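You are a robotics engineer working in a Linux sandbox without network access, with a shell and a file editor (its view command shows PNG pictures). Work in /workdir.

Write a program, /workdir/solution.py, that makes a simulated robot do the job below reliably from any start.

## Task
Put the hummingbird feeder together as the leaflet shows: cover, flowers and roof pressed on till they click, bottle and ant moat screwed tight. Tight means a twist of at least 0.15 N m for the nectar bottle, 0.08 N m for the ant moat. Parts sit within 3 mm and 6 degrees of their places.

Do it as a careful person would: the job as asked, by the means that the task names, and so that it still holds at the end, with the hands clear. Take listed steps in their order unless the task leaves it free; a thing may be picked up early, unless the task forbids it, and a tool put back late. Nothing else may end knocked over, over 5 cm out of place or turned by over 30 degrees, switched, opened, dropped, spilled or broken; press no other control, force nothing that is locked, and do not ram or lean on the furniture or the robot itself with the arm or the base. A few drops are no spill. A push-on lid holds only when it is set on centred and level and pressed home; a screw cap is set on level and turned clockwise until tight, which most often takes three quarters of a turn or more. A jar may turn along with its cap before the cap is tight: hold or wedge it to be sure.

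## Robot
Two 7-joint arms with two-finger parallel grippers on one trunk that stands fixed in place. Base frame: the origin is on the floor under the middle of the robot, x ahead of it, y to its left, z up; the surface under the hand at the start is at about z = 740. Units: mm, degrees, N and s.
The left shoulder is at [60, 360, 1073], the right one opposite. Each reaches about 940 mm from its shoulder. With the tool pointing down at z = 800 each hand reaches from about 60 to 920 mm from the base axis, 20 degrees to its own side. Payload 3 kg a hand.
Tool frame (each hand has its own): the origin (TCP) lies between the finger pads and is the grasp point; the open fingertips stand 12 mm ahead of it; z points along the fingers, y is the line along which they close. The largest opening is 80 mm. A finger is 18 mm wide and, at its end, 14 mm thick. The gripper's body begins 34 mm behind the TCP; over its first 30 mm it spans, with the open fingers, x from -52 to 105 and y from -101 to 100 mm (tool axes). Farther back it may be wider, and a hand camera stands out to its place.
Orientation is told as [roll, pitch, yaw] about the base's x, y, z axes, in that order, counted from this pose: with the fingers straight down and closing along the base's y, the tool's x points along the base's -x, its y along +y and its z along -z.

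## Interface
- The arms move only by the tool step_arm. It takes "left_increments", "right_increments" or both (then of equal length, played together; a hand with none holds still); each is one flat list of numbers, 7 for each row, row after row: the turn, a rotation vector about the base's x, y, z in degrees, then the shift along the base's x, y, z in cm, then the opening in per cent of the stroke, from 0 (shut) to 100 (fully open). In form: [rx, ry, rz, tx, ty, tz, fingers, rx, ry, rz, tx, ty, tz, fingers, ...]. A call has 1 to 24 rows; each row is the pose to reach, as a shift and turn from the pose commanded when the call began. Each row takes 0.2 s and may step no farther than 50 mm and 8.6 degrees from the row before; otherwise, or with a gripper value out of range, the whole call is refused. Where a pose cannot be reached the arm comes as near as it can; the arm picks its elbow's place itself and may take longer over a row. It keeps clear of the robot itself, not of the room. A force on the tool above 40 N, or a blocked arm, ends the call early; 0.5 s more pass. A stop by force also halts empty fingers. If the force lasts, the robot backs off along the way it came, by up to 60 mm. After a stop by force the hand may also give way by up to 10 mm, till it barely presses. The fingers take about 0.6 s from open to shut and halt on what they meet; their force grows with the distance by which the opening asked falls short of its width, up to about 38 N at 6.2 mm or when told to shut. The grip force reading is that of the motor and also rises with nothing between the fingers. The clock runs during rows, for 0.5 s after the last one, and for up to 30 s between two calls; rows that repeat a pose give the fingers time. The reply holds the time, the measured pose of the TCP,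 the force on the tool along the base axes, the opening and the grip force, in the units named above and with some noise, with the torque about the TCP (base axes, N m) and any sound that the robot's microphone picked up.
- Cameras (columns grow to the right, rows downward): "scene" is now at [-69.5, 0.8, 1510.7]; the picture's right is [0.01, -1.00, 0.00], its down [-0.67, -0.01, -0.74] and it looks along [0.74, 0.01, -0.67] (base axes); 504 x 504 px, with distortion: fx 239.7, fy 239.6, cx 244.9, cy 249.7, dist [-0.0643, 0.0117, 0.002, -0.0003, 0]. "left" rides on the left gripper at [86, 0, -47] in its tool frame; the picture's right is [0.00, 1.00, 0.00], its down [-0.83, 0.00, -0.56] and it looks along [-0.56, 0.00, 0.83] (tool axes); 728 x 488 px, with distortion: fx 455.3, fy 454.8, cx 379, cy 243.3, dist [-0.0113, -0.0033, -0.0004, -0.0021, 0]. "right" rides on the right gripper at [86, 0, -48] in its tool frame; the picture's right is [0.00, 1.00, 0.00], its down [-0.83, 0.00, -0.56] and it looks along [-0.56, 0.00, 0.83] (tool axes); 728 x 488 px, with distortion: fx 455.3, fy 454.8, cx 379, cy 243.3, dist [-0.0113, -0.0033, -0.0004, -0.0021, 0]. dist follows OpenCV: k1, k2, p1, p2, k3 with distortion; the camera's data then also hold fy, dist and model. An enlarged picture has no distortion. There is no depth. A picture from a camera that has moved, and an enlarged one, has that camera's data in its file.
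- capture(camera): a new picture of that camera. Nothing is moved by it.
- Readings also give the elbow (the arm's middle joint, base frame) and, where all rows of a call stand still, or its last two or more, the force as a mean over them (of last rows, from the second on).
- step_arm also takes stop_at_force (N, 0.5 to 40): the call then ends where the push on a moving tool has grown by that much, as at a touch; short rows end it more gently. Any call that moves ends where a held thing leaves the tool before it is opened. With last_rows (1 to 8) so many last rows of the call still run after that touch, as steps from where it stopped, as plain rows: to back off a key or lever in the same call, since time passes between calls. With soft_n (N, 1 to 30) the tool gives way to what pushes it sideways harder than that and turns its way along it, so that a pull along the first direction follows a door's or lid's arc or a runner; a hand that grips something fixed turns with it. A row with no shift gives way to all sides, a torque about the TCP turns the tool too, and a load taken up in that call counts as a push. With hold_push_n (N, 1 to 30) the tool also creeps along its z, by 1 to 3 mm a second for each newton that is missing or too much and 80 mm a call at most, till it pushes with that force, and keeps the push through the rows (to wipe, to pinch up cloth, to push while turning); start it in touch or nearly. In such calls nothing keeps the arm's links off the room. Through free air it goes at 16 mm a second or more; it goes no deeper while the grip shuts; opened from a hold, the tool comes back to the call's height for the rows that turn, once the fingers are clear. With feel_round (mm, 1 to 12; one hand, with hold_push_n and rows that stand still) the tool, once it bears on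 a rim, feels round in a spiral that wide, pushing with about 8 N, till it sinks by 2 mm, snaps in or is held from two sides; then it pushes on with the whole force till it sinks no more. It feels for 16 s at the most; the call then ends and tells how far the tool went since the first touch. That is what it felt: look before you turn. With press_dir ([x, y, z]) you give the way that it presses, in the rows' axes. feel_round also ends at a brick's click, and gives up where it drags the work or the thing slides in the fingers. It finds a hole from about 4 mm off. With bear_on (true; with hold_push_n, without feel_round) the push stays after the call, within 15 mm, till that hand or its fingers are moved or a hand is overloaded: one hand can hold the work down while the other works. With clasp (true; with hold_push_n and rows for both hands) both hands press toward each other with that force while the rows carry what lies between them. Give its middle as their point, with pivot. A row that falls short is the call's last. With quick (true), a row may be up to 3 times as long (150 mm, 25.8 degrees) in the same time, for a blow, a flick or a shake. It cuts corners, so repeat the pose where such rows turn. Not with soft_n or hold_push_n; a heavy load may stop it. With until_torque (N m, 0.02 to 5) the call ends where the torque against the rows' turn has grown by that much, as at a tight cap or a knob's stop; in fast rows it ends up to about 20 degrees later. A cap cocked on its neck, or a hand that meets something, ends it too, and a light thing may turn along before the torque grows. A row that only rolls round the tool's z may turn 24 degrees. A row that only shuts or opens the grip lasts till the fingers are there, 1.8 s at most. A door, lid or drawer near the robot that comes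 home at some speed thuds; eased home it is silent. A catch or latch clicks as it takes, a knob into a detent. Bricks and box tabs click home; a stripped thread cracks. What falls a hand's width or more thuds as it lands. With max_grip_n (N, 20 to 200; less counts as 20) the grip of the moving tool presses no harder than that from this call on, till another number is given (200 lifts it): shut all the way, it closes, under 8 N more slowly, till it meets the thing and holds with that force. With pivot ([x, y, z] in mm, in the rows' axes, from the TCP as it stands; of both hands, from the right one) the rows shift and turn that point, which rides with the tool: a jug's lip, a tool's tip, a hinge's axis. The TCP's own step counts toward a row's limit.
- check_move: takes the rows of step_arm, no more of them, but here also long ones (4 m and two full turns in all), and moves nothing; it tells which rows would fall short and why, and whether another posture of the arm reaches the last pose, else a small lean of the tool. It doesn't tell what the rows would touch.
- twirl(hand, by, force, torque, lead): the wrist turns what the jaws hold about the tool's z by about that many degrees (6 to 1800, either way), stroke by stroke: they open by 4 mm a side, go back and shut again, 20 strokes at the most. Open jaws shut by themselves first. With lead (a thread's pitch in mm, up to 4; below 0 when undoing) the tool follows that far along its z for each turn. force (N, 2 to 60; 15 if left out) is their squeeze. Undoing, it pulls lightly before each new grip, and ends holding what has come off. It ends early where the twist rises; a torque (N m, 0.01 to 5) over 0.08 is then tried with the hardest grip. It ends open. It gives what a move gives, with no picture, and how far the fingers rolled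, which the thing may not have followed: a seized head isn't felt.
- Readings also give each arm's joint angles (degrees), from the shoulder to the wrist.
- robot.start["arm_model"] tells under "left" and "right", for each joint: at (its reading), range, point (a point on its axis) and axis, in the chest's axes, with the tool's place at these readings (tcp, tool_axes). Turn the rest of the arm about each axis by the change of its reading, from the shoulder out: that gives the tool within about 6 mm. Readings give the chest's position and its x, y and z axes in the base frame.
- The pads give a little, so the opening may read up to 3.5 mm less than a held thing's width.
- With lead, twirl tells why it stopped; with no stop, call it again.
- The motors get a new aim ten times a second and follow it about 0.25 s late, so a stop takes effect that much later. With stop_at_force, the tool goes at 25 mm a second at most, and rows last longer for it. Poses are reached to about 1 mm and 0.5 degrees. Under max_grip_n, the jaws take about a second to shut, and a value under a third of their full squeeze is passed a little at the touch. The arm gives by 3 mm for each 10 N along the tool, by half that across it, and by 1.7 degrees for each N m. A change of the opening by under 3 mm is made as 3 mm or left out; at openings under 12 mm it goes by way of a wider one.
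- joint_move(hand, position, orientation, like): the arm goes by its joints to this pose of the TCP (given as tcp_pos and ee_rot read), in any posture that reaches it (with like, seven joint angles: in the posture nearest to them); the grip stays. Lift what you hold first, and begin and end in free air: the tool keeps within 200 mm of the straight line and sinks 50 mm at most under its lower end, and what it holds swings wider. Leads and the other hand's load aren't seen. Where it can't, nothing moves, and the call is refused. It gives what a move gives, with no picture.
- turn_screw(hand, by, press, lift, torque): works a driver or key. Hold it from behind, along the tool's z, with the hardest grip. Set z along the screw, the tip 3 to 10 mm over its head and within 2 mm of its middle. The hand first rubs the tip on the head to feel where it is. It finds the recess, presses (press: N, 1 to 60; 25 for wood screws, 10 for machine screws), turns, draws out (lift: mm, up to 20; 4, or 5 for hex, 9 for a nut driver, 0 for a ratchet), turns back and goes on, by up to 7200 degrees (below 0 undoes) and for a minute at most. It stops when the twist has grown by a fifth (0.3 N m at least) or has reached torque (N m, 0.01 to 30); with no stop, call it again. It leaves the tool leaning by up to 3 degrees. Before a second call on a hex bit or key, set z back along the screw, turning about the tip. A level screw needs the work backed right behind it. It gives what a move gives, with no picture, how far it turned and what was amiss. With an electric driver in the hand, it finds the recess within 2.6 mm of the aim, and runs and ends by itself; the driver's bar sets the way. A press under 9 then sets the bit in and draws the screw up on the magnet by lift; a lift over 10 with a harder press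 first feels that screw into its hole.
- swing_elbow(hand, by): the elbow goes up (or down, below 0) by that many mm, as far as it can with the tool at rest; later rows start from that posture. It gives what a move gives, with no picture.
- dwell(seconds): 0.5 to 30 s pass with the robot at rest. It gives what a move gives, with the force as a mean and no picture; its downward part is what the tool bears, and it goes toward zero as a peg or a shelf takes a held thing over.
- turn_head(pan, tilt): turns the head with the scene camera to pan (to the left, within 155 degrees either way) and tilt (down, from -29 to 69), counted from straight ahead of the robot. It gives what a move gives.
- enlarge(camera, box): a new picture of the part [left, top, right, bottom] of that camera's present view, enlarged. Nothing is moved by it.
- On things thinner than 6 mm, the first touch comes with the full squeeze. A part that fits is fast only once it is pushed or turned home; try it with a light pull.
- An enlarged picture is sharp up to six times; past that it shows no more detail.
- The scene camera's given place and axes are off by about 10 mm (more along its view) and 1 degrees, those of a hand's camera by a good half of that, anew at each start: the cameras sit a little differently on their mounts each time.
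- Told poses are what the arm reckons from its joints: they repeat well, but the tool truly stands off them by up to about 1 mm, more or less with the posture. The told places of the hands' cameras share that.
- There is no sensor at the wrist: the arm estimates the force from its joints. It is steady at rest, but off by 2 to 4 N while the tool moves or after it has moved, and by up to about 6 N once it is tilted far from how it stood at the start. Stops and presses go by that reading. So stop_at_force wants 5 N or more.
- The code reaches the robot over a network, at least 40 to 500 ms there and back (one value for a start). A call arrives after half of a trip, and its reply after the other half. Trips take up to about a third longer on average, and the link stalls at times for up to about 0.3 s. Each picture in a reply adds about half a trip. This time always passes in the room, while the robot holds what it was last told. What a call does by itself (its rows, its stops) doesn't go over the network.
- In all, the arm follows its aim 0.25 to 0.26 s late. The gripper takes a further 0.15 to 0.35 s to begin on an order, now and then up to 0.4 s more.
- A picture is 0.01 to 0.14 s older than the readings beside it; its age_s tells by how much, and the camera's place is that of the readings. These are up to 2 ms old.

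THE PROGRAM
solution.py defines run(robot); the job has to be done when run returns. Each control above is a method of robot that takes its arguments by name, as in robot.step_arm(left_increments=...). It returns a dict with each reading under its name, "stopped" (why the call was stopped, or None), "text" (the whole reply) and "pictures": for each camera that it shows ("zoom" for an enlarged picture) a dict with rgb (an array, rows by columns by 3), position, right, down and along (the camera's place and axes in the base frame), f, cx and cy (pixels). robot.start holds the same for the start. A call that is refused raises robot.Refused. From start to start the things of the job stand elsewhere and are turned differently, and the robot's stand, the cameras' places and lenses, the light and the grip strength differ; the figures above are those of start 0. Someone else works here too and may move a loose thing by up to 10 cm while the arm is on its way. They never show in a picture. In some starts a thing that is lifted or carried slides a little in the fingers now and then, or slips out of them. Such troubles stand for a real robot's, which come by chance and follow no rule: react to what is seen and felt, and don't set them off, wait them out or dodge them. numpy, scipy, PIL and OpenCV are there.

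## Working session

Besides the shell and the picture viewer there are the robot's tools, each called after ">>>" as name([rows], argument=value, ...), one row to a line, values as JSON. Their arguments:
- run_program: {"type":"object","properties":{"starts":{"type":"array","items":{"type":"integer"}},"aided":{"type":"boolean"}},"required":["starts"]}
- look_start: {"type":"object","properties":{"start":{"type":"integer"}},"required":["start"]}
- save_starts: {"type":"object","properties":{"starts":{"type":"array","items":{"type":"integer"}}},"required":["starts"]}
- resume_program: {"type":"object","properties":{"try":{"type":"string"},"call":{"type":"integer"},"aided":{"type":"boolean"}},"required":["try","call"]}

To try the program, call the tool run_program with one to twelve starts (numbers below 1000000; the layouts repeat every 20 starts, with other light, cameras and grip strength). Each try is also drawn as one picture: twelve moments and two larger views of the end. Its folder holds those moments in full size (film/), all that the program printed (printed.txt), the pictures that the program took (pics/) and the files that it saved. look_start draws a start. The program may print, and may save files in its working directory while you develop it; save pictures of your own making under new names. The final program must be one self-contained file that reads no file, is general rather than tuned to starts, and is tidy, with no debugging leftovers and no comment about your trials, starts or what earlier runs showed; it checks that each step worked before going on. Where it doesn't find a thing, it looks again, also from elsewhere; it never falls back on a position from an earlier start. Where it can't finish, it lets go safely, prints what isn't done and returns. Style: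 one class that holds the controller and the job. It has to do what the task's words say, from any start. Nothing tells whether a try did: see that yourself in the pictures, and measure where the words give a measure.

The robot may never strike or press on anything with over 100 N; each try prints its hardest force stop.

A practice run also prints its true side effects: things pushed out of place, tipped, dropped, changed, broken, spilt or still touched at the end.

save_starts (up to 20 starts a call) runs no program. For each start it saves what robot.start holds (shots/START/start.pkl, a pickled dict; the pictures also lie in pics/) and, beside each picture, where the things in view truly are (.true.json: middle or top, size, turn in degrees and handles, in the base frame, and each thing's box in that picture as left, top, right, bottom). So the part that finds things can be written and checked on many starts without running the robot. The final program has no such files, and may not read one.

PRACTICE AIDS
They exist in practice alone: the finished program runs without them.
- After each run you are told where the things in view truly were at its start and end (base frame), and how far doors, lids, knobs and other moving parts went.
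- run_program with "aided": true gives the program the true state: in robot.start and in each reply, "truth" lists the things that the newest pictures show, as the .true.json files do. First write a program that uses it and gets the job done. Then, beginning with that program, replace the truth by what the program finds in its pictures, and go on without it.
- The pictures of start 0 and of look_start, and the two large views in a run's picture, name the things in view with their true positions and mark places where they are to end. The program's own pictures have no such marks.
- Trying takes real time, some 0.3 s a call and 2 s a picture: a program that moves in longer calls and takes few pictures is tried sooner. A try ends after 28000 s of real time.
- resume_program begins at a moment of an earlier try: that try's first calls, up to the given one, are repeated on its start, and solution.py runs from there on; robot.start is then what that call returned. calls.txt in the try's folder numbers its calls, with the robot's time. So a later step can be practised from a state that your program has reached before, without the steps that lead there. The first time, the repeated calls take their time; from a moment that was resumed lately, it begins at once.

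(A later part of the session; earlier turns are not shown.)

```bash
cd /workdir && tail -25 solution.py
```

```text
        j.carry_out = co
        j.run()

import base64
RESUME=_pickle.loads(base64.b64decode(b'gASVVg0AAAAAAAB9lCiMBnRoaW5nc5RdlCh9lCiMBGtpbmSUjAViYXNpbpSMBHdvcmuUiYwEcG9zZZSMFm51bXB5Ll9jb3JlLm11bHRpYXJyYXmUjAxfcmVjb25zdHJ1Y3SUk5SMBW51bXB5lIwHbmRhcnJheZSTlEsAhZRDAWKUh5RSlChLAUsESwSGlGgLjAVkdHlwZZSTlIwCZjiUiYiHlFKUKEsDjAE8lE5OTkr/////Sv////9LAHSUYolDgAQZIsP3++8/547eU+oPoD+nI1jtjFgaP3IRKSZTGn5AIJz6l+kPoL+dbhy69/vvPzJh6PQ50yu/lcXGrsdeXkCZd/GDKRQcv5VZmWHtZSs/rfIw8f//7z9tq7GP1h+HQAAAAAAAAAAAAAAAAAAAAAAAAAAAAAAAAAAAAAAAAPA/lHSUYowGZml0dGVklIiMBW1lcml0lGgIjAZzY2FsYXKUk5RoF0MItrAtVxfB6T+UhpRSlHV9lChoBIwEcmluZ5RoBoloB2gKaA1LAIWUaA+HlFKUKEsBSwRLBIaUaBeJQ4DygNIuLNPuP6sNNFU1L9G/pyNY7YxYGj9kMLB4Vxp+QM/0OmY1L9E/5460IizT7j8yYej0OdMrvyK0iimjXl5Ag03V3TnfBL/s/eC/H1cuP63yMPH//+8/6cuKj9Zzh0AAAAAAAAAAAAAAAAAAAAAAAAAAAAAAAAAAAAAAAADwP5R0lGJoHIhoHWgfaBdDCN8tyoKlO+s/lIaUUpR1fZQoaASMBWNvdmVylGgGiWgHaApoDUsAhZRoD4eUUpQoSwFLBEsEhpRoF4lDgFEC4zRm6e8/Hf5aL8IAs7+nI1jtjFgaP0i55qxeGn5AltcphcIAsz8BIq0qZunvPzFh6PQ50yu/Z+x7S2ZeXkDa16eUbCQWv20MvD/muSw/rPIw8f//7z8RAkqP1v+HQAAAAAAAAAAAAAAAAAAAAAAAAAAAAAAAAAAAAAAAAPA/lHSUYmgciGgdaB9oF0MIzhljDAWq6z+UhpRSlHV9lChoBIwEcm9vZpRoBoloB2gKaA1LAIWUaA+HlFKUKEsBSwRLBIaUaBeJQ4A7o+T7///vPxcIX5pQNiC/3vOIqnszpD6ZPHvcuniIQEqDophQNiA/Wovk+///7z80UaL7mAC2PmS6FgaATnhAHqWOXOA0pL6jwZIYRwC2vl7b/////+8/7ZJ0aCVRh0AAAAAAAAAAAAAAAAAAAAAAAAAAAAAAAAAAAAAAAADwP5R0lGJoHIloHWgfaBdDCB3CaNMOpOg/lIaUUpR1fZQoaASMBG1vYXSUaAaJaAdoCmgNSwCFlGgPh5RSlChLAUsESwSGlGgXiUOAZCX7////7z8FpySZ5qHGPgIPWQ1FseC+p1gR5mwKhkABwTewDaLGvgwE+v///+8/hm2In/m74r6TJ+jh1NttwL/ZVL1BseA+apgfk/y74j6QKfb////vPz4gOdj+PYdAAAAAAAAAAAAAAAAAAAAAAAAAAAAAAAAAAAAAAAAA8D+UdJRiaByJaB1oH2gXQwgsx2NQrkrrP5SGlFKUdX2UKGgEjAZ3YXNoZXKUaAaJaAdoCmgNSwCFlGgPh5RSlChLAUsESwSGlGgXiUOAQV438DL97z8ZkYdxlcaaPxTMw3Ml56i+XXpXzXKlhEC4c4Bxlcaav/oaN/Ay/e8/9YcNiZm2wT5uZd/hobt2QI7CJ5ZAv6o+p+wL61+Lwb7gp//////vP7WwghAAgIdAAAAAAAAAAAAAAAAAAAAAAAAAAAAAAAAAAAAAAAAA8D+UdJRiaByJaB1oH2gXQwiPvBowQKzpP5SGlFKUdX2UKGgEjApwZXJjaCB0cmF5lGgGiWgHaApoDUsAhZRoD4eUUpQoSwFLBEsEhpRoF4lDgIS2iXfYV+8/WOAPQivNyb9uda158fcGvwxuglIELYZAiPd3QSvNyT/MLRB42FfvP9bWfwGTZea+3nxSpvHIfUAar4ijLqAHP0uz6OFPV7s+H0Z0////7z9w8uKq7CCHQAAAAAAAAAAAAAAAAAAAAAAAAAAAAAAAAAAAAAAAAPA/lHSUYmgciWgdaB9oF0MIRETHsrEM6D+UhpRSlHV9lChoBIwHbGVhZmxldJRoBoloB2gKaA1LAIWUaA+HlFKUKEsBSwRLBIaUaB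eJQ4AdKzWpnI/vP4Y18YQ6IcW/e2e/NCgf4D6aHCX5zT+NQIS8QIU6IcU/nIgIqZyP7z9x+jw1CMb6vsKsL0NaLlpAJPsmTJ8+zL63NTH7pbz7Pi8jz////+8/SaUXItAfh0AAAAAAAAAAAAAAAAAAAAAAAAAAAAAAAAAAAAAAAADwP5R0lGJoHIloHWgfaBdDCFDYSzRUVuc/lIaUUpR1fZQoaASMC2Zsb3dlciB0cmF5lGgGiWgHaApoDUsAhZRoD4eUUpQoSwFLBEsEhpRoF4lDgP3OtrtNz+8/DUd97iDfuz8gjLNJeAH5vr8JRBDrXoZAWsAA7SDfu7/0A9O7Tc/vP8Vqoo4NHPA+XrIomqGBYMCbpy+4apz6PnT5+Rktleq+GLPI////7z8Geawm2h+HQAAAAAAAAAAAAAAAAAAAAAAAAAAAAAAAAAAAAAAAAPA/lHSUYmgciWgdaB9oF0MI008TzerY4z+UhpRSlHV9lChoBIwGYm90dGxllGgGiWgHaApoDUsAhZRoD4eUUpQoSwFLBEsEhpRoF4lDgPmoAyX6/+8/45UAuC0m8j7jkLkcm1tjP9DzKF4EHYhAxRZOiXvc6L6RGi5q+v/vP1I07eL952K/VvVqsyfzZcA9ceItrVtjv8wlN2Pr52I/ivxOj/T/7z+QTAJDY0uHQAAAAAAAAAAAAAAAAAAAAAAAAAAAAAAAAAAAAAAAAPA/lHSUYmgciWgdaB9oF0MIoIRRg+R06T+UhpRSlHVljAVsZWFkc5RdlIwDYWltlH2UKIwEbGVmdJRoCmgNSwCFlGgPh5RSlChLAUsESwSGlGgUjAJmOJSJiIeUUpQoSwNoGE5OTkr/////Sv////9LAHSUYolDgDPeESD9/++/RCpL5mS8WT+DgP9pPihBP3E9CtejvHdAdPoAIWS8WT+xe6lp/f/vP3MrF9+s5b2+KVyPwvXAgkDvPL0JQyhBv6fpkU43GbC+ZCBotv//779xPQrXo2eQQAAAAAAAAAAAAAAAAAAAAAAAAAAAAAAAAAAAAAAAAPA/lHSUYowFcmlnaHSUaApoDUsAhZRoD4eUUpQoSwFLBEsEhpRokYlDgELHD7W9L9k/qs1QtfVq7b9KO3pxA+BZv+u69v5/235AkW+pu/Vq7b9Q4m8uxS/ZvwBqsdZY8lA/qS/xYBuJV0B8nYH7FsNZv1I6XPQwHlE/B49KQ/z/77+vMEZi00iMQAAAAAAAAAAAAAAAAAAAAAAAAAAAAAAAAAAAAAAAAPA/lHSUYnWMB29wZW5pbmeUfZQojARsZWZ0lEdAKwAAAAAAAIwFcmlnaHSUR0BEAAAAAAAAdYwGbW91bnRzlH2UKIwEbGVmdJRoCmgNSwCFlGgPh5RSlChLAUsESwSGlGgUjAJmOJSJiIeUUpQoSwNoGE5OTkr/////Sv////9LAHSUYolDgFGaH0VXY4G/iUrc1ECL6r/iD5OPot/hvzeJ5BYOFldAMnNqUJb/7z94iE6as3twv5ajIOuZ6IK/7o2obH0+DECgW6dJION1P3/kDZkL4OG/o6bmIDGL6j+JjwiFcpdLwAAAAAAAAAAAAAAAAAAAAAAAAAAAAAAAAAAAAAAAAPA/lHSUYowFcmlnaHSUaApoDUsAhZRoD4eUUpQoSwFLBEsEhpRoqYlDgLuY4wcGwnE/GxHJnsRq6r8fvTUtEw/iv8AmHuGUulVAqsBipPP/7z8Jb3Kq7rZpP2L/RTsIy2o/5oVxfb5zGkDfc2uXZm5NvxBzXJspD+K/hcJr5sdq6j8iLMFUYEhKwAAAAAAAAAAAAAAAAAAAAAAAAAAAAAAAAAAAAAAAAPA/lHSUYnWMCmNhbGlicmF0ZWSUXZQojARsZWZ0lIwFcmlnaHSUZYwEaGFuZJSMBXJpZ2h0lIwGc291bmRzlIwZICAgICAgICAgICAgICAgICBzbmFwICAgIJSMBnBvcHBlZJSJjAZ3YW50ZWSUfZQojAViYXNpbpRLAYwEcmluZ5RLAYwFY292ZXKUSwGMBmJvdHRsZZRLAYwEcm9vZpRLAYwEbW9hdJRLAYwGd2FzaGVylEsBjAZmbG93ZXKUSwCMB2xlYWZsZXSUSwGMC2Zsb3dlciB0cmF5lEsBjApwZXJjaCB0cmF5lEsBdYwGbWlzc2VzlF2UjAZibGFua3OUXZSMB3N0cmF5ZWSUj5SMB3N1cnZleXOUSwGMBGdyaXCUTowEc2l0ZZRoCmgNSwCFlGgPh5RSlChLAUsDhZRoFIwCZjiUiYiHlFKUKEsDaBhOTk5K/////0r/////SwB0lGKJQxgAAAAAAAB+QAAAAAAAAF5AAAAAAAAgh0CUdJRijAdmbG93ZXJzlEsFdS4='))

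_DROPS = [(72,200),(70,20),(66,110),(85,290),(45,60),(26,130)]
ATTEMPTS = 2 * len(_DROPS) + 4
_hover = FeederAssembly.hover
def _hover2(self):
    if self.work.kind == 'washer' and _DROPS and slant_of(self.grip) < 13:
        r, a = _DROPS.pop(0); _log('INJECT drop', r, a); print('DROP', r, a)
        at = self.fitted('cover').pose[:3, 3] + spin(a)[:3, 0] * r; at[2] = 872
        self.travel(tool_pose(at, easy_yaw(self.hand, at)))
        keep = self.opening[self.hand]
        self.jaws(34); self.play([self.aim[self.hand]] * 6); self.jaws(keep)
        self.look(); o = [o for o in _S.truth if o['name'] == 'neck washer']
        if o: print('  landed r%.0f z%.0f T%.0f' % (length((o[0]['centre'] - at + spin(a)[:3, 0] * r)[:2]), o[0]['centre'][2], o[0]['tilt'])); _log('LANDED', o[0]['centre'], o[0]['tilt'])
        raise RuntimeError('injected drop')
    return _hover(self)
FeederAssembly.hover = _hover2
_co0 = FeederAssembly.carry_out
def _co1(self, step, *a):
    return False if a and a[0] == 'bottle' else _co0(self, step, *a)
FeederAssembly.carry_out = _co1
```

>>> resume_program(try="051_start140", call=192, aided=true)

```text
start 140: the program ran to its end; ended at 1604 s after 434 calls; force stops 0; side effects: none; picture: runs/055_start140/film.png
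truly, at the start (base frame, mm): feeder basin middle [689.0, 187.0, 757.0], turned -169.0 degrees; perch ring middle [701.0, 520.0, 757.0], turned -78.0 degrees; neck washer middle [662.0, 364.0, 754.0], turned -78.0 degrees; feeder cover middle [769.0, -64.0, 762.0], turned -96.0 degrees; feeder flower middle [647.0, -13.0, 759.0], turned -96.0 degrees; feeder flower middle [659.0, -88.0, 756.0], turned 50.0 degrees; feeder flower middle [518.0, -128.0, 752.0], turned -80.0 degrees; feeder flower middle [471.0, -43.0, 752.0], turned -101.0 degrees; feeder flower middle [623.0, -236.0, 759.0], turned -4.0 degrees; nectar bottle middle [772.0, -175.0, 808.0], turned -96.0 degrees; copper roof middle [784.0, 389.0, 769.0], turned -78.0 degrees; ant moat middle [705.0, -238.0, 775.0], turned -96.0 degrees; flower tray middle [716.0, -133.0, 751.0], turned -96.0 degrees
truly, at the end (base frame, mm): feeder basin middle [546.0, 176.0, 757.0], turned 57.0 degrees; perch ring middle [546.0, 177.0, 756.0], turned -127.0 degrees; neck washer middle [490.0, 442.0, 754.0], turned -76.0 degrees; feeder cover middle [546.0, 176.0, 786.0], turned -49.0 degrees; feeder flower middle [561.0, 139.0, 788.0], turned -47.0 degrees; feeder flower middle [516.0, 150.0, 788.0], turned 17.0 degrees; feeder flower middle [555.0, 215.0, 788.0], turned -36.0 degrees; feeder flower middle [586.0, 179.0, 788.0], turned -163.0 degrees; feeder flower middle [511.0, 197.0, 788.0], turned 95.0 degrees; nectar bottle middle [772.0, -175.0, 808.0], turned -96.0 degrees; copper roof middle [784.0, 389.0, 769.0], turned -78.0 degrees; ant moat middle [705.0, -238.0, 775.0], turned -96.0 degrees; yellow t-shirt middle [660.0, 802.0, 762.0], its own corners (two of the hem, then the upper outer ends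) [[683.0, 751.0, 743.0], [654.0, 806.0, 742.0], [722.0, 834.0, 741.0], [545.0, 758.0, 741.0]], the middle of its top edge [625.0, 847.0, 742.0], 22% lying open
DROP 72 200
  landed r68 z753 T117
Mishap: injected drop.
Mishap: the arm was stopped on its way.
DROP 70 20
  landed r69 z763 T173
Mishap: injected drop.
DROP 66 110
  landed r289 z754 T90
Mishap: injected drop.
Mishap: the washer is not where it was seen.
Mishap: the washer is not where it was seen.
Mishap: the washer is not where it was seen.
Mishap: the washer is not where it was seen.
Mishap: the washer is not where it was seen.
Mishap: the washer is not where it was seen.
Mishap: the washer is not where it was seen.
Mishap: no washer is to be seen.
Mishap: no washer is to be seen.
Mishap: the washer is not where it was seen.
Mishap: no washer is to be seen.
Mishap: the washer is not where it was seen.
Not done: washer, bottle, roof, moat.
```

```bash
cd /workdir && grep -n -E "INJECT|LANDED|whitest|freed|Mishap|stopp" runs/055_start140/log.txt | head -60; wc -l runs/055_start140/log.txt; cat dev/debug.py | head -150
```

```text
14: 407.9 c9    INJECT drop 72 200
19: 415.3 c14    LANDED [419.0, 94.0, 753.0] 117
41: 474.9 c38     whitest [421.2  91.1 745. ] site [481.3 123.  740. ]
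42: 481.1 c40     ARM left {'stop_at_force': 7} [481.7, 122.8, 816.8] [0.3, 0.2, -79.6] F [0.3, 0.4, 1.3] M [-0.12, -0.01, -0.12] w 21.8 ['stopped in row 11 (left hand): touch']
47: 489.3 c45    freed [549.1 158.9 740. ] [([426.0, 100.0, 742.0], 180)]
58: 504.3 c53     ARM left {} [426.6, 99.9, 753.7] [-0.1, 0.1, -102.9] F [1.9, -0.5, -0.1] M [0.07, 0.19, -0.11] w 19.2 ['stopped in row 1 (left hand): the held thing left the tool; the commanded pose is now the measured one']
59: 504.3 c53     RAISE move RuntimeError('the arm was stopped on its way')
64: 508.7 c57    freed [549.1 158.9 740. ] [([426.0, 99.0, 742.0], 180)]
75: 525.6 c65    INJECT drop 70 20
80: 532.0 c70    LANDED [614.0, 182.0, 763.0] 173
96: 563.1 c83    freed [549.1 158.9 740. ] [([614.0, 182.0, 763.0], 173)]
107: 580.0 c91    INJECT drop 66 110
114: 588.1 c96    LANDED [490.0, 442.0, 754.0] 90
136: 647.6 c120     whitest [616.1 159.1 745. ] site [548.1 159.1 740. ]
137: 653.9 c122     ARM left {'stop_at_force': 7} [548.0, 158.7, 816.6] [0.0, 0.0, -72.3] F [1.0, -0.7, -0.9] M [-0.18, -0.08, -0.11] w 22.2 ['stopped in row 11 (left hand): touch']
141: 662.1 c127    freed [469.5 160.  740. ] [([490.0, 442.0, 754.0], 90)]
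172: 769.3 c164     whitest [427.8 104.8 745. ] site [469.7 158.3 740. ]
173: 775.6 c166     ARM right {'stop_at_force': 7} [470.1, 159.1, 816.4] [0.0, 0.2, 100.7] F [-0.7, 1.3, 1.6] M [-0.18, 0.06, -0.03] w 21.8 ['stopped in row 11 (right hand): touch']
177: 784.2 c171    freed [546.6 175.3 740. ] [([490.0, 442.0, 754.0], 90)]
462 runs/055_start140/log.txt


# ---- development logging
import time as _time, pickle as _pickle, traceback as _tb, functools as _ft, os as _os
np.set_printoptions(suppress=True, linewidth=220, precision=1)
_LOG = open('log.txt', 'w'); _S = SimpleNamespace(job=None, n=0, calls=0, view=None, depth=0, truth=[], t0=_time.process_time())
_os.makedirs('v', exist_ok=True)
_NAME = {'basin': 'feeder basin', 'ring': 'perch ring', 'washer': 'neck washer', 'cover': 'feeder cover', 'crown': 'feeder cover', 'flower': 'feeder flower', 'bottle': 'nectar bottle', 'roof': 'copper roof', 'moat': 'ant moat'}
_H = {'basin': 34, 'ring': 11, 'washer': 5, 'cover': 36, 'crown': 36, 'flower': 24, 'bottle': 128, 'roof': 46, 'moat': 62}
def _log(*a):
    print('%6.1f c%d' % (_S.job.readings['time'], _S.calls), ' ' * _S.depth, *a, file=_LOG, flush=True)
def _desc(t):
    s = '%s %s T%.1f y%.0f m%.2f' % (t.kind, t.pose[:3, 3], tilt_of(t.pose), bearing(t.pose[:3, 0]), t.merit)
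    c = [o for o in _S.truth if o['name'] == _NAME.get(t.kind)]
    if c:
        p = carried(t.pose, UP * _H[t.kind] / 2); o = min(c, key=lambda o: length(p - o['centre']))
        s += ' ERR %s trueT%d y%d' % (p - o['centre'], o['tilt'], o['yaw'])
    return s
def _flush():
    if _S.view is None: return
    v, rgb, n = _S.view; _S.view = None
    im = rgb.copy(); im[v.free == 0] //= 2
    for t in _S.job.things:
        px = project(v, middle(t))[0]
        if not (-300 < px[0] < 1000 and -300 < px[1] < 800): continue
        for x, y in project(v, contour(t, v, _S.job.around_of(t) if t.kind in PARTS else [])[0])[0]:
            if 0 < x < 728 and 0 < y < 488: cv2.circle(im, (int(x * 8), int(y * 8)), 5, (0, 255, 0) if t is not _S.job.work else (0, 255, 255), -1, cv2.LINE_AA, 3)
    cv2.putText(im, str(n), (5, 22), 0, .8, (255, 255, 255), 2)
    cv2.imwrite('v/%03d.jpg' % n, im[..., ::-1], [1, 88])
def _state(j):
    cp = lambda t: dict(kind=t.kind, work=t is j.work, pose=t.pose.copy(), fitted=t.fitted, merit=t.merit)
    return dict(things=[cp(t) for t in j.things], leads=[cp(t) for t in j.leads], **{k: _pickle.loads(_pickle.dumps(v)) for k, v in vars(j).items() if k not in ('robot', 'readings', 'things', 'work', 'leads', 'carry_out')})
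_call = FeederAssembly.call
def _call2(self, control, **kw):
    _flush()
    r = _call(self, control, **kw); _S.calls += 1; h = self.hand
    t = r.get('truth')
    if t: _S.truth = t['things'] if isinstance(t, dict) else t
    if t and self.grip is not None and control == 'step_arm':
        w = self.work; c = [o for o in _S.truth if o['name'] == _NAME[w.kind]]; tool = self.tool()
        if c:
            o = min(c, key=lambda o: length(tool[:3, 3] - o['centre'])); p = carried(inverse(tool), o['centre'])
            if getattr(_S, 'w', None) is not w or length(p - _S.p) > 1.6 or abs(o['tilt'] - _S.tl) > 1.5:
                _log('INHAND', w.kind, 'true', p, 'believed', carried(inverse(self.grip), UP * _H[w.kind] / 2), 'tilt', o['tilt'], 'slant%.0f z%.0f' % (slant_of(tool), tool[2, 3])); _S.w, _S.p, _S.tl = w, p, o['tilt']
    _S.reply = r
    if control == 'joint_move': _log('JOINTS joint_move', r[h + '_joint angles'])
    if control == 'step_arm':
        o = {k: v for k, v in kw.items() if 'incr' not in k}
        extra = [l[:260] for l in r['text'].split('\n') if not l.startswith(('left_', 'right_', 'time', 'chest', 'head', 'left joints', 'right joints', 'stops so', 'truth'))]
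        if o or extra or len(kw[h + '_increments']) == 7 or (self.work and self.work.fitted and self.grip is not None and len(kw[h + '_increments']) > 30):
            _log('ARM', h, o, r[h + '_tcp_pos'], r[h + '_ee_rot'], 'F', r[h + '_wrist_force'], 'M', r[h + '_moment'], 'w', r[h + '_grip_width'], [e.replace('the force on the tool changed by as much as was asked; the commanded pose now lies on the row\'s line, as far along as the tool got', 'touch') for e in extra])
        j = r[h + '_joint angles']
        if abs(j[0]) > 135 or abs(j[2]) > 135 or abs(j[6] + 45) > 152 or abs(j[4]) > 150 or j[5] < -27 or j[5] > 168 or j[3] > 168: _log('JOINTS', j)
    return r
FeederAssembly.call = _call2
_look = FeederAssembly.look
def _look2(self):
    v = _look(self); _S.n += 1; pic = _S.reply['pictures']['zoom']
    _S.view = v, pic['rgb'], _S.n
    _pickle.dump(dict(pic={**pic, 'rgb': cv2.imencode('.png', pic['rgb'])[1]}, tool=self.tool(), width=self.readings[self.hand + '_grip_width'], truth=_S.truth, state=_state(self)), open('v/%03d.pkl' % _S.n, 'wb'))
    _log('LOOK', _S.n, self.hand, self.tool()[:3, 3], 'tw%.0f sl%.0f' % (twist_of(self.hand, self.tool()), slant_of(self.tool())), 'j7', self.readings[self.hand + '_joint angles'][6], 'cpu%.0f' % (_time.process_time() - _S.t0))
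    return v
FeederAssembly.look = _look2
def _wrap(name, after=None, before=None):
    f = getattr(FeederAssembly, name)
    def g(self, *a, **k):
        if before: before(self, *a)
        _S.depth += 1
        try: r = f(self, *a, **k)
        except Exception as e:
            if not getattr(e, 'logged', 0): _log('RAISE', name, repr(e)); e.logged = 1
            if not isinstance(e, RuntimeError): _tb.print_exc(file=_LOG)
            raise
        finally: _S.depth -= 1
        if after: after(self, r, *a)
        return r
    setattr(FeederAssembly, name, g)
def _step(s, step, *a):
    _log('=====', step.__name__, *a); _pickle.dump(_state(s), open('v/state_c%d.pkl' % _S.calls, 'wb'))
_wrap('carry_out', before=_step)
_wrap('observe', lambda s, r, t, *a: _log('observe', r, _desc(t)))
_wrap('discover', lambda s, r, *a: [_log('new', _desc(t)) for t in s.things if id(t) not in _S.old], lambda s, *a: setattr(_S, 'old', [id(t) for t in s.things]))
_wrap('calibrate', lambda s, r, t: _log('mount', s.mounts[s.hand][:3, 3], _desc(t)))
_wrap('locate_feeder', lambda s, r, k, *a: _log('feeder', r, _desc(s.fitted(k)), 'merit %.2f' % _S.last.merit))
_wrap('locate_held', lambda s, r, *a: _log('held', r, 'm%.2f' % _S.last.merit, _desc(s.work), 'change', (_S.g @ inverse(s.grip))[:3, 3], turn_between(np.eye(4), _S.g @ inverse(s.grip))), lambda s, *a: setattr(_S, 'g', s.grip) or setattr(_S, 'g', s.grip))
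_wrap('plan_pick', lambda s, r, *a: _log('plan', r.hand, _desc(r.thing), 'cost%.1f open%.0f slant%.0f pitch%.0f gz%.1f tw%.0f' % (r.cost, r.opening, slant_of(r.tool), slant_of(r.grip), r.grip[2, 3], twist_of(r.hand, r.tool))))
_wrap('measure', lambda s, r, w, *a: _log('measure', r, (_S.last.pose - s.seat(w.kind))[:3, 3], _desc(_S.last)))
_wrap('whitest_in_ring', lambda s, r, *a: _log('whitest', r, 'site', s.site))
_wrap('free_washer', lambda s, r, *a: _log('freed', s.site, [(o['centre'], o['tilt']) for o in _S.truth if o['name'] == 'neck washer']))
_wrap('forget', lambda s, r, t: _log('FORGET', _desc(t)))
_wrap('deliver', lambda s, r, *a: _log('delivered', _desc(s.work), 'over seat', (s.work.pose - s.seat(s.work.kind))[:3, 3]))
for _n in ('inspect', 'hover', 'fetch', 'put_down', 'recover', 'search', 'click', 'move', 'take_hold'): _wrap(_n)
_wrap('bear', lambda s, r, rest, f: _log('bear', f, 'd', (s.tool() - rest)[:3, 3], 'F', _S.reply[s.hand + '_wrist_force'], 'M', _S.reply[s.hand + '_moment'], _S.reply.get('heard') or ''))
_wrap('search_feeder', lambda s, r, k, t: _log('search_feeder', [_desc(t) for t in s.things if t.kind == k]))
_recognise = recognise
def recognise(*a, **k):
    _S.last = _recognise(*a, **k); return _S.last
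def run(robot):
    if 'RESUME' in globals(): robot.start['pictures'] = {h: dict(rgb=np.zeros((488, 728, 3)), right=(1, 0, 0), down=(0, 1, 0), along=(0, 0, 1), position=(0, 0, 0)) for h in SHOULDER}
    j = _S.job = FeederAssembly(robot)
    try: _go(j)
    finally: _flush()
def _go(j):
    if 'RESUME' not in globals(): j.run()
    else:
        st = RESUME
        for k, v in st.items():
            if k not in ('things', 'leads'): setattr(j, k, v)
        for key in ('things', 'leads'):
            for d in st[key]:
                t = body(d['kind'], d['pose']); t.fitted = d['fitted']; t.merit = d['merit']; getattr(j, key).append(t)
                if t.kind == 'cover': t.shape = COVERS[j.flowers]
                if d['work']: j.work = t
        skip = [sum(t.fitted and t is not j.work for t in j.things) + j.flowers]
        _co = j.carry_out
        def co(step, *a):
            skip[0] -= 1
            return True if skip[0] >= 0 else _co(step, *a)
        j.carry_out = co
        j.run()
```

```bash
cd /workdir && sed -n 1,460p src/e_job.py
```

```text
# ----------------------------------------------------------------------- job

PARKED = {"left": tool_pose((380, 600, 1050)), "right": tool_pose((380, -520, 1050))}
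LOOKOUTS = [
    {"left": tool_pose((450, 400, 1150)), "right": tool_pose((360, -140, 1150))},
    {"left": tool_pose((560, 250, 1130), -90), "right": tool_pose((520, -260, 1130), 90)},
    {"left": tool_pose((540, 520, 1120), -160), "right": tool_pose((560, 0, 1120), 170)},
]
CALIBRATION = [(-130, (0, 0, 130), 0), (-45, (-30, 40, 190), 0), (45, (0, -40, 130), 15),
               (130, (0, 0, 130), 0), (130, (-50, 0, 170), -15)]
SPOTS = np.stack(np.meshgrid(np.arange(430, 700, 10.0), np.arange(-400, 500, 10.0), [TABLE]),
                 -1).reshape(-1, 3)
RING_SLOT = np.vstack([around(radius, 90, height)
                       for radius, height in ((68, 5), (71, 12), (75, 16), (78, 22))])
LEVELS = TABLE + np.array([0, 4, 12, 42])  # the table, the trays, the blocks on them, the cover
SEEN = 0.5  # the least merit at which a picture counts as showing a thing
GLIMPSED = 0.4  # the same for a thing that is just where it is expected
ATTEMPTS = 14
NUDGES = [0 * UP, 0 * UP, *around(2.2, 6)[[0, 3, 1, 4, 2, 5]]]
PRESSES = (8, 12, 15, 18, 21, 24, 27, 30, 32, 32, 32)
LIGHT_PUSH = 6.0
# The feeder looks the same after each fifth of a turn. These strokes leave it in between, so that
# it shows when it has turned along.
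STROKE, LAST_STROKE = 180.0, 48.0


class FeederAssembly:
    """Drives the arms, keeps track of the things on the table and builds the feeder."""

    def __init__(self, robot):
        self.robot = robot
        self.readings = dict(robot.start)
        self.aim = {hand: self.tool(hand) for hand in SHOULDER}
        self.opening = dict.fromkeys(SHOULDER, 80.0)
        self.mounts = {hand: inverse(self.tool(hand)) @ told_pose(robot.start["pictures"][hand])
                       for hand in SHOULDER}
        self.calibrated = []
        self.hand = "right"
        self.sounds = ""
        self.popped = False
        self.bumped = False
        self.things = []
        self.wanted = {kind: known.count for kind, known in THINGS.items()}
        self.misses = []
        self.leads = []
        self.blanks = []
        self.strayed = set()
        self.surveys = 0
        self.slides = 0
        self.work = None
        self.grip = None
        self.site = None
        self.flowers = 0

    # -- moving

    def call(self, control, **arguments):
        reply = getattr(self.robot, control)(**arguments)
        self.readings.update(reply)
        self.sounds += f" {reply.get('heard') or ''}"
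        self.popped |= "pop" in self.sounds
        return reply

    def tool(self, hand=None):
        hand = hand or self.hand
        frame = pose(self.readings[f"{hand}_tcp_pos"])
        frame[:3, :3] = Rotation.from_euler("xyz", self.readings[f"{hand}_ee_rot"], True).as_matrix()
        return frame @ POINT_DOWN

    def play(self, poses, **options):
        """Send the poses to the working arm as rows; tells whether it went through them all."""
        hand = self.hand
        for first in range(0, len(poses), 21):
            rows = []
            for goal in poses[first:first + 21]:
                rows += [*turn_between(self.aim[hand], goal), *(goal - self.aim[hand])[:3, 3] / 10,
                         self.opening[hand] / 0.8]
            reply = self.call("step_arm", **{f"{hand}_increments": list(map(float, rows))}, **options)
            if reply["stopped"] or "out of reach" in reply["text"]:
                self.bumped = "passed its limit" in reply["text"]
                self.aim[hand] = self.tool()
                return False
            self.aim[hand] = goal
        return True

    def move(self, *goals, step=45.0):
        """Go through free air, then correct the reckoning of the commanded pose."""
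        corners = [self.tool(), *goals]
        poses = [tool for start, end in zip(corners, goals)
                 for tool in glide(self.hand, start, end, step)]
        if not self.play(poses):
            raise RuntimeError("the arm was stopped on its way")
        aim, tool = self.aim[self.hand], self.tool()
        shift, turn = (tool - aim)[:3, 3], turn_between(aim, tool)
        share = 1.0 if length(shift) > 1.3 or length(turn) > 0.9 else 0.3
        self.aim[self.hand] = pose(share * shift) @ swivelled(aim, share * turn)

    def lift(self, height):
        self.move(rise(height) @ self.tool(), step=15.0)

    def unwind(self):
        """If a joint is wound up near its stop, go high and swing the arm into an easy posture."""
        hand = self.hand
        if max(abs(self.readings[f"{hand}_joint angles"][joint]) for joint in (0, 2, 4)) < 135:
            return
        high = self.in_reach(rise(max(1060 - self.tool()[2, 3], 0)) @ self.tool())
        for _ in range(20):  # on a stop the arm gets on only little by little
            if self.play(glide(hand, self.tool(), high)):
                break
        place = self.in_reach(tool_pose(high[:3, 3]), 320)[:3, 3]
        with suppress(self.robot.Refused):
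            self.call("joint_move", hand=hand, position=list(map(float, place)), like=EASY_POSTURE,
                      orientation=[0, 0, float(easy_yaw(hand, place))])
        self.aim[hand] = self.tool()

    def use(self, hand):
        """Make this the working hand, with the other out of its way."""
        if hand != self.hand:
            self.travel(PARKED[self.hand])
            self.hand = hand

    def boxes(self):
        if self.grip is None:
            return hand_boxes(self.opening[self.hand])
        return hand_boxes(PARTS[self.work.kind].width, carried(inverse(self.grip), self.work.shape.bulk))

    def obstacles(self, but=None):
        held = None if self.grip is None else self.work
        return np.vstack([np.zeros((0, 3))] + [carried(thing.pose, thing.shape.bulk) for thing
                                               in self.things if thing is not but and thing is not held])

    def travel(self, goal):
        """Go to the goal on the lowest way that clears everything."""
        self.unwind()
        start, boxes, points = self.tool(), self.boxes(), self.obstacles()
        far = length((goal - start)[:2, 3]) > 120 and self.grip is None
        for level in np.arange(900 if far else min(start[2, 3], goal[2, 3], 1140), 1150, 12):
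            corners = [rise(max(level - tool[2, 3], 0)) @ tool for tool in (start, goal)]
            cramped = min(glide(self.hand, *corners) or corners,
                          key=lambda tool: stretch_of(self.hand, tool))
            if stretch_of(self.hand, cramped) < 262:
                corners.insert(1, self.in_reach(cramped, 290))
            if all(clearance(tool, boxes, points, 16) > 15 for leg in zip(corners, corners[1:])
                   for tool in glide(self.hand, *leg, 20)):
                break
        self.move(*corners, goal)

    def in_reach(self, tool, least=270):
        """The pose shifted until the arm is not folded, not straight and not against the other one."""
        for _ in range(60):
            stretch, away = stretch_of(self.hand, tool), from_other_arm(self.hand, tool)
            if not least < stretch < 695:
                tool = pose(outward_of(self.hand, tool) * (8 if stretch < 400 else -8)) @ tool
            if length(away) < 310:
                tool = pose(8 * unit(away * [1, 1, 0])) @ tool
        return tool

    def feel(self, goal, step):
        """Creep to the goal until something is touched; gives the distance that is left."""
        for _ in range(2):
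            start = self.tool()
            if self.play(glide(self.hand, start, goal, step), stop_at_force=7):
                break
            if length((goal - self.tool())[:3, 3]) < 4.5:
                break
        return length((goal - self.tool())[:3, 3])

    def jaws(self, opening):
        self.opening[self.hand] = opening
        if not self.play([self.aim[self.hand]]):  # on a soft part they can overshoot: let them settle
            self.play([self.aim[self.hand]] * 4)

    def bear(self, rest, force):
        """Bear straight down with this force, from the resting pose at the tool's present height."""
        rest[2, 3] = self.tool()[2, 3]
        if not self.play([strained(self.hand, rest, force)] * 2):
            raise RuntimeError("the push was stopped")

    def stroke(self, force, turn):
        """Turn the held part clockwise along its thread, bearing down with this force."""
        rest, pitch = self.aim[self.hand].copy(), PARTS[self.work.kind].pitch
        self.bear(rest, 0.7 * force)
        self.bear(rest, force)
        poses = [rise(-pitch * angle / 360) @ swivelled(rest, -angle * UP)
                 for angle in np.linspace(0, turn, int(turn / 8.4) + 2)[1:]]
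        if not self.play([strained(self.hand, tool, force) for tool in poses]):
            raise RuntimeError("the turn was stopped")
        self.bear(poses[-1], 0)

    def holds(self):
        """Whether the part is in the fingers, by their gap and their force."""
        width, force = (self.readings[f"{self.hand}_{name}"] for name in ("grip_width", "grasp_force"))
        return force > 1 and width > 0.4 and abs(width - PARTS[self.work.kind].width) < 4

    def release(self):
        self.grip = None
        self.jaws(min(PARTS[self.work.kind].width + 9, PARTS[self.work.kind].openings[0]))

    # -- seeing

    def look(self):
        rows, columns = self.robot.start["pictures"][self.hand]["rgb"].shape[:2]
        picture = self.call("enlarge", camera=self.hand, box=[0, 0, columns, rows])["pictures"]["zoom"]
        if self.grip is not None:
            self.work.pose = self.tool() @ inverse(self.grip)
        return make_view(picture, self.tool(), self.mounts[self.hand],
                         self.readings[f"{self.hand}_grip_width"])

    def look_from(self, goal):
        """Take a picture from the nearest pose to the goal that is in reach and clear."""
        boxes, points, goal = self.boxes(), self.obstacles(), self.in_reach(goal)
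        while clearance(goal, boxes, points) < 25 and goal[2, 3] < 1200:
            goal = self.in_reach(rise(10) @ goal)
        self.travel(goal)
        return self.look()

    def look_at(self, place, height, twist=None):
        """Take a picture straight down on this place."""
        twist = np.clip(twist_of(self.hand, self.tool()), -125, 125) if twist is None else twist
        return self.look_from(tool_pose(place + height * UP, easy_yaw(self.hand, place) + twist)
                              @ pose((0.5 * height - 62, 0, 0)))

    def around_of(self, thing):
        """The other things that may hide a part of this one."""
        return [other for other in self.things if other is not thing and other.shape.solids
                and length((other.pose - thing.pose)[:2, 3]) < other.shape.girth + thing.shape.girth + 120]

    def loose(self, kind):
        return [thing for thing in self.things if thing.kind == kind and not thing.fitted]

    def fitted(self, kind):
        return next(thing for thing in self.things if thing.kind == kind and thing.fitted)

    def missing(self, kind):
        return self.wanted[kind] - sum(thing.kind == kind for thing in self.things)

    def tilts(self, kind):
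        return THINGS[kind].tilts + THINGS[kind].leans * (kind in self.strayed)

    def forget(self, thing):
        self.things = [other for other in self.things if other is not thing]
        self.leads.append(thing)

    def observe(self, thing, view, radius=12.0):
        """Find a loose thing again near its place; tells whether the view shows it."""
        others, centre = self.around_of(thing), middle(thing) * [1, 1, 0]
        frames = [pose(-centre) @ thing.pose]
        if thing.kind in PARTS:
            frames += rests(thing.kind, lowest(thing), self.tilts(thing.kind))
            if tilt_of(thing.pose) > 2:
                frames += [frames[0] @ spin(turn) for turn in turns_of(thing.shape) if turn]
        step = np.clip(thing.shape.radius / 20, 1.5, 4)
        found = recognise(thing, view, frames, centre + disc(radius, step), step,
                          resting_slack(thing.kind), others, tries=3)
        if found.merit < SEEN or lowest(found) < TABLE - 4 or not distinct(found, view, others):
            return False
        thing.pose, thing.merit = found.pose, found.merit
        self.refine(thing, [view])
        return True

    def refine(self, thing, views):
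        """Fit closely, taking a nearly upright thing as upright and a flat one as on its level."""
        slack = resting_slack(thing.kind)
        if tilt_of(thing.pose) < 5:
            thing.pose, slack[3:5] = uprighted(thing.pose), (0.01, 0.01)
            level = LEVELS[abs(LEVELS + 0.7 - thing.pose[2, 3]).argmin()]
            if thing.kind == "washer" and abs(level - thing.pose[2, 3]) < 5:
                sight = thing.pose[:3, 3] - views[-1].camera[:3, 3]
                thing.pose[:3, 3] += sight * (level - thing.pose[2, 3]) / sight[2]
                slack[2] = 0.01
        fit(thing, views, slack, self.around_of(thing), reach=1.5)

    def review(self, views, things, radius=12.0):
        """Check loose things in the view that shows each best, and forget those that are gone."""
        for thing in things:
            shares = [exposure(thing, view, self.around_of(thing)) for view in views]
            if not thing.fitted and max(shares) > 0.3:
                if not self.observe(thing, views[np.argmax(shares)], radius) and max(shares) > 0.7:
                    self.forget(thing)

    def discover(self, views, least):
        """Search the views for whatever is missing."""
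        for rivals in [*([kind] for kind in PARTS), FURNISHINGS]:
            found = [thing for kind, view in product(rivals, views) if self.missing(kind)
                     for thing in candidates(kind, view, TABLE + THINGS[kind].stand, self.tilts(kind),
                                             self.missing(kind) + 2, self.things)
                     if thing.merit >= least and distinct(thing, view, self.things)
                     and (thing.merit > 0.64 if kind in FURNISHINGS else exposure(thing, view) > 0.55)]
            for thing in sorted(found, key=lambda thing: tilt_of(thing.pose) / 900 - thing.merit):
                blanks = sum(length(middle(thing) - place) < 15 for place in self.blanks)
                if self.missing(thing.kind) and blanks < 2 and not self.overlaps(thing):
                    self.things.append(thing)

    def overlaps(self, thing):
        return any((other.kind in PARTS or other.fitted) == (thing.kind in PARTS)
                   and length((middle(other) - middle(thing))[:2])
                   < 0.65 * (other.shape.girth + thing.shape.girth) for other in self.things)

    def survey(self):
        """Look over the whole table with both hands, each time from other places."""
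        lookouts, views = LOOKOUTS[self.surveys % len(LOOKOUTS)], []
        for hand in sorted(lookouts, key=lambda hand: hand != self.hand):
            self.use(hand)
            self.opening[hand] = 80.0
            self.travel(lookouts[hand])
            views.append(self.look())
        self.surveys += 1
        self.review(views, list(self.things), 28.0)
        self.discover(views, SEEN)
        if self.surveys > 1:
            self.strayed.update(filter(self.missing, PARTS))

    def take_stock(self):
        """Look closely at each side of the table, for what was doubtful from afar."""
        places = [middle(thing) for thing in self.things if thing.kind in PARTS and not thing.fitted]
        self.things = [thing for thing in self.things if thing.merit > 0.65 or thing.fitted]
        for hand in sorted(SHOULDER, key=lambda hand: hand != self.hand):
            side = [place for place in places if nearer_hand(place) == hand]
            if side:
                self.use(hand)
                views = [self.look_at((np.min(side, 0) + np.max(side, 0)) / 2, 300, 0)]
                self.review(views, [thing for thing in self.things
                                    if nearer_hand(middle(thing)) == hand], 28.0)
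                self.discover(views, 0.55)
        for _ in LOOKOUTS:
            if self.missing("bottle"):  # it stands so tall that the hands have to know of it
                self.survey()

    def search(self, kind):
        """Look for a missing part on the feeder, round where it was last seen, then everywhere."""
        places = [middle(lead) * [1, 1, 0] + TABLE * UP for lead in self.leads if lead.kind == kind]
        self.leads = [lead for lead in self.leads if lead.kind != kind]
        if places and self.missing(kind):
            self.strayed.add(kind)
        near = PARTS[kind].base and places and length(places[-1] - self.site) < 130
        for twist in (None, -70, 70):
            if self.missing(kind) and near:
                self.search_feeder(kind, twist)
        for place, twist in product(places[::-1][:2], (None, -90, 90)):
            if self.missing(kind):
                self.use(nearer_hand(place))
                self.discover([self.look_at(place, 240, twist)], 0.6)
        for twist in (-70, 70):
            if self.missing(kind) and PARTS[kind].base and not near and (places or not self.loose(kind)):
                self.search_feeder(kind, twist)
        if kind == "washer" and kind in self.strayed and not self.work and self.slides < 3:
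            self.free_washer()
        for _ in LOOKOUTS:
            if not self.work and not self.loose(kind):
                self.survey()
        if not self.work and not self.loose(kind):
            raise RuntimeError(f"no {kind} is to be seen")

    def search_feeder(self, kind, twist):
        """Look for a missing part on the feeder, where it may even have fallen into its place."""
        part, seat = PARTS[kind], self.seat(kind)
        axis = self.fitted(part.base).pose[:3, 3]
        view = self.look_at(np.r_[axis[:2], seat[2, 3] + SHAPES[kind].height], 150, twist)
        found = [body(kind, seat)]
        if not self.measure(found[0], view, 0):
            found = candidates(kind, view, seat[2, 3] + 4, self.tilts(kind), 3, self.things)
            found = [thing for thing in found if thing.merit > 0.62 and distinct(thing, view, self.things)
                     and length((middle(thing) - axis)[:2]) < 65]
        if found:
            thing = max(found, key=lambda thing: thing.merit)
            self.things.append(thing)
            x, y, z = (thing.pose - seat)[:3, 3]
            if np.hypot(x, y) < 3.5 and z < part.touch + 4 and tilt_of(thing.pose) < 10:
                self.work, thing.fitted = thing, True

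    def whitest_in_ring(self):
        """The place in the slot of the perch ring that looks whitest from three sides."""
        white = 0
        for twist in (-90, 90, 0):
            view = self.look_at(self.site, 240, twist)
            self.find_feeder("cover", view)
            spots = self.site + RING_SLOT
            pixels, seen = project(view, spots)[0], ~hidden(spots, view.camera[:3, 3], self.things)
            white += seen * sample(view.colours["white"], pixels) * sample(view.image, pixels).min(1) ** 4
        white = white.reshape(-1, 90).sum(0)
        return spots[np.argmax(sum(np.roll(white, step) for step in range(-2, 3)))]

    def calibrate(self, basin):
        """Work out how the working hand's camera sits on its mount, from views of the basin."""
        top, others = carried(basin.pose, 34 * UP), self.around_of(basin)
        basin.pose, views, shifts = pose((*top[:2], TABLE)), [], []
        self.opening[self.hand] = 80.0
        for twist, offset, pitch in CALIBRATION:
            views.append(self.look_from(pose(top) @ spin(easy_yaw(self.hand, top) + twist)
                                        @ pose(turn=(0, pitch, 0)) @ tool_pose(offset)))
            frames = [rise(height) @ basin.pose for height in range(-33, 34, 3)]
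            found = recognise(basin, views[-1], frames, disc(32, 2), 2, [5, 5, 4, 1, 1, 3], others)
            shifts.append((found.pose - basin.pose)[:3, 3])
            if found.merit < 0.6:
                self.forget(basin)
                raise RuntimeError("the basin is not where it was seen")
        mount = fit(basin, views, [10, 10, 0.1, 0.01, 0.01, 3], others, reach=2, shifts=shifts)
        if min(merit(basin, view, others) for view in views) < 0.6:
            self.forget(basin)
            raise RuntimeError("the views of the basin do not agree")
        self.mounts[self.hand] = self.mounts[self.hand] @ mount
        self.calibrated.append(self.hand)

    def locate_feeder(self, kind, view, radius=8.0):
        """Measure one fitted part and shift the whole feeder with it; tells whether it is seen."""
        thing = self.fitted(kind)
        others, place = self.around_of(thing), thing.pose[:3, 3] * [1, 1, 0]
        if radius > 20:
            others = [other for other in others if not other.fitted]
        turns = turns_of(thing.shape) if radius > 20 or not thing.shape.period else range(-36, 36, 3)
        frames = [pose(-place) @ thing.pose @ spin(turn) for turn in turns]
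        step = max(1.5, radius / 40)
        found = recognise(thing, view, frames, place + disc(radius, step), step,
                          [4, 4, 0.1, 0.01, 0.01, 4], others, tries=1)
        seen = found.merit >= (GLIMPSED if length(middle(found) - middle(thing)) < 5 else SEEN)
        if seen:
            change = found.pose @ inverse(thing.pose)
            change[2, 3] = 0
            self.shift_feeder(change)
        return seen

    def shift_feeder(self, change):
        for thing in self.things:
            if thing.fitted:
                thing.pose = change @ thing.pose
        self.site = self.fitted("basin").pose[:3, 3].copy()

    def find_feeder(self, kind, view):
        """Make sure of the feeder's place, looking round for it if this view does not show it."""
        kind = "cover" if kind == "bottle" else kind  # the bottle is see-through
        blind = self.grip is not None and exposure(self.fitted(kind), view, [self.work]) < 0.05
        if blind or self.locate_feeder(kind, view):  # a part that is held aslant can block the view
            return True
        for twist in (None, -90, 90):
            view = self.look_at(middle(self.fitted(kind)), 260, twist)
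            if self.locate_feeder(kind, view, 120.0):
                return False
        raise RuntimeError("the feeder is not to be seen")

    def locate_held(self, view):
        """Measure how the part sits in the fingers; tells whether the view shows it there.

        One view gives no depth, so a part is taken to have slid along the fingers, if at all,
        and a flat one at their tips across them.
        """
        work, tool = self.work, self.tool()
        if PARTS[work.kind].rim:
            turns = [(0, 0, swivel) for swivel in range(-8, 9, 2)]
            shifts, slack = disc(2.5, 1.25) @ tool[:3, [0, 2, 1]].T, [1.5, 0.7, 1.5, 0.4, 0.6, 3]
        elif PARTS[work.kind].squeeze:
            turns = [(0, 0, 0)]
            shifts, slack = np.outer(np.arange(-6, 7), tool[:3, 0]), [3, 0.15, 0.2, 0.1, 0.2, 3]
        else:
            turns = [(0, 0, 0)]
            shifts, slack = np.outer(np.arange(-2, 12), tool[:3, 2]), [0.15, 0.15, 3, 0.1, 0.2, 3]
        spins = range(-36, 36, 6) if work.kind == "flower" else [0]
        frames = [tool @ pose(turn=turn) @ inverse(self.grip) @ spin(angle)
                  for turn, angle in product(turns, spins)]
        found = recognise(work, view, frames, shifts, 1.25, slack, axes=tool, tries=3)
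        blur = 2.3 if PARTS[work.kind].squeeze else 0  # a soft part is squeezed out of round
```

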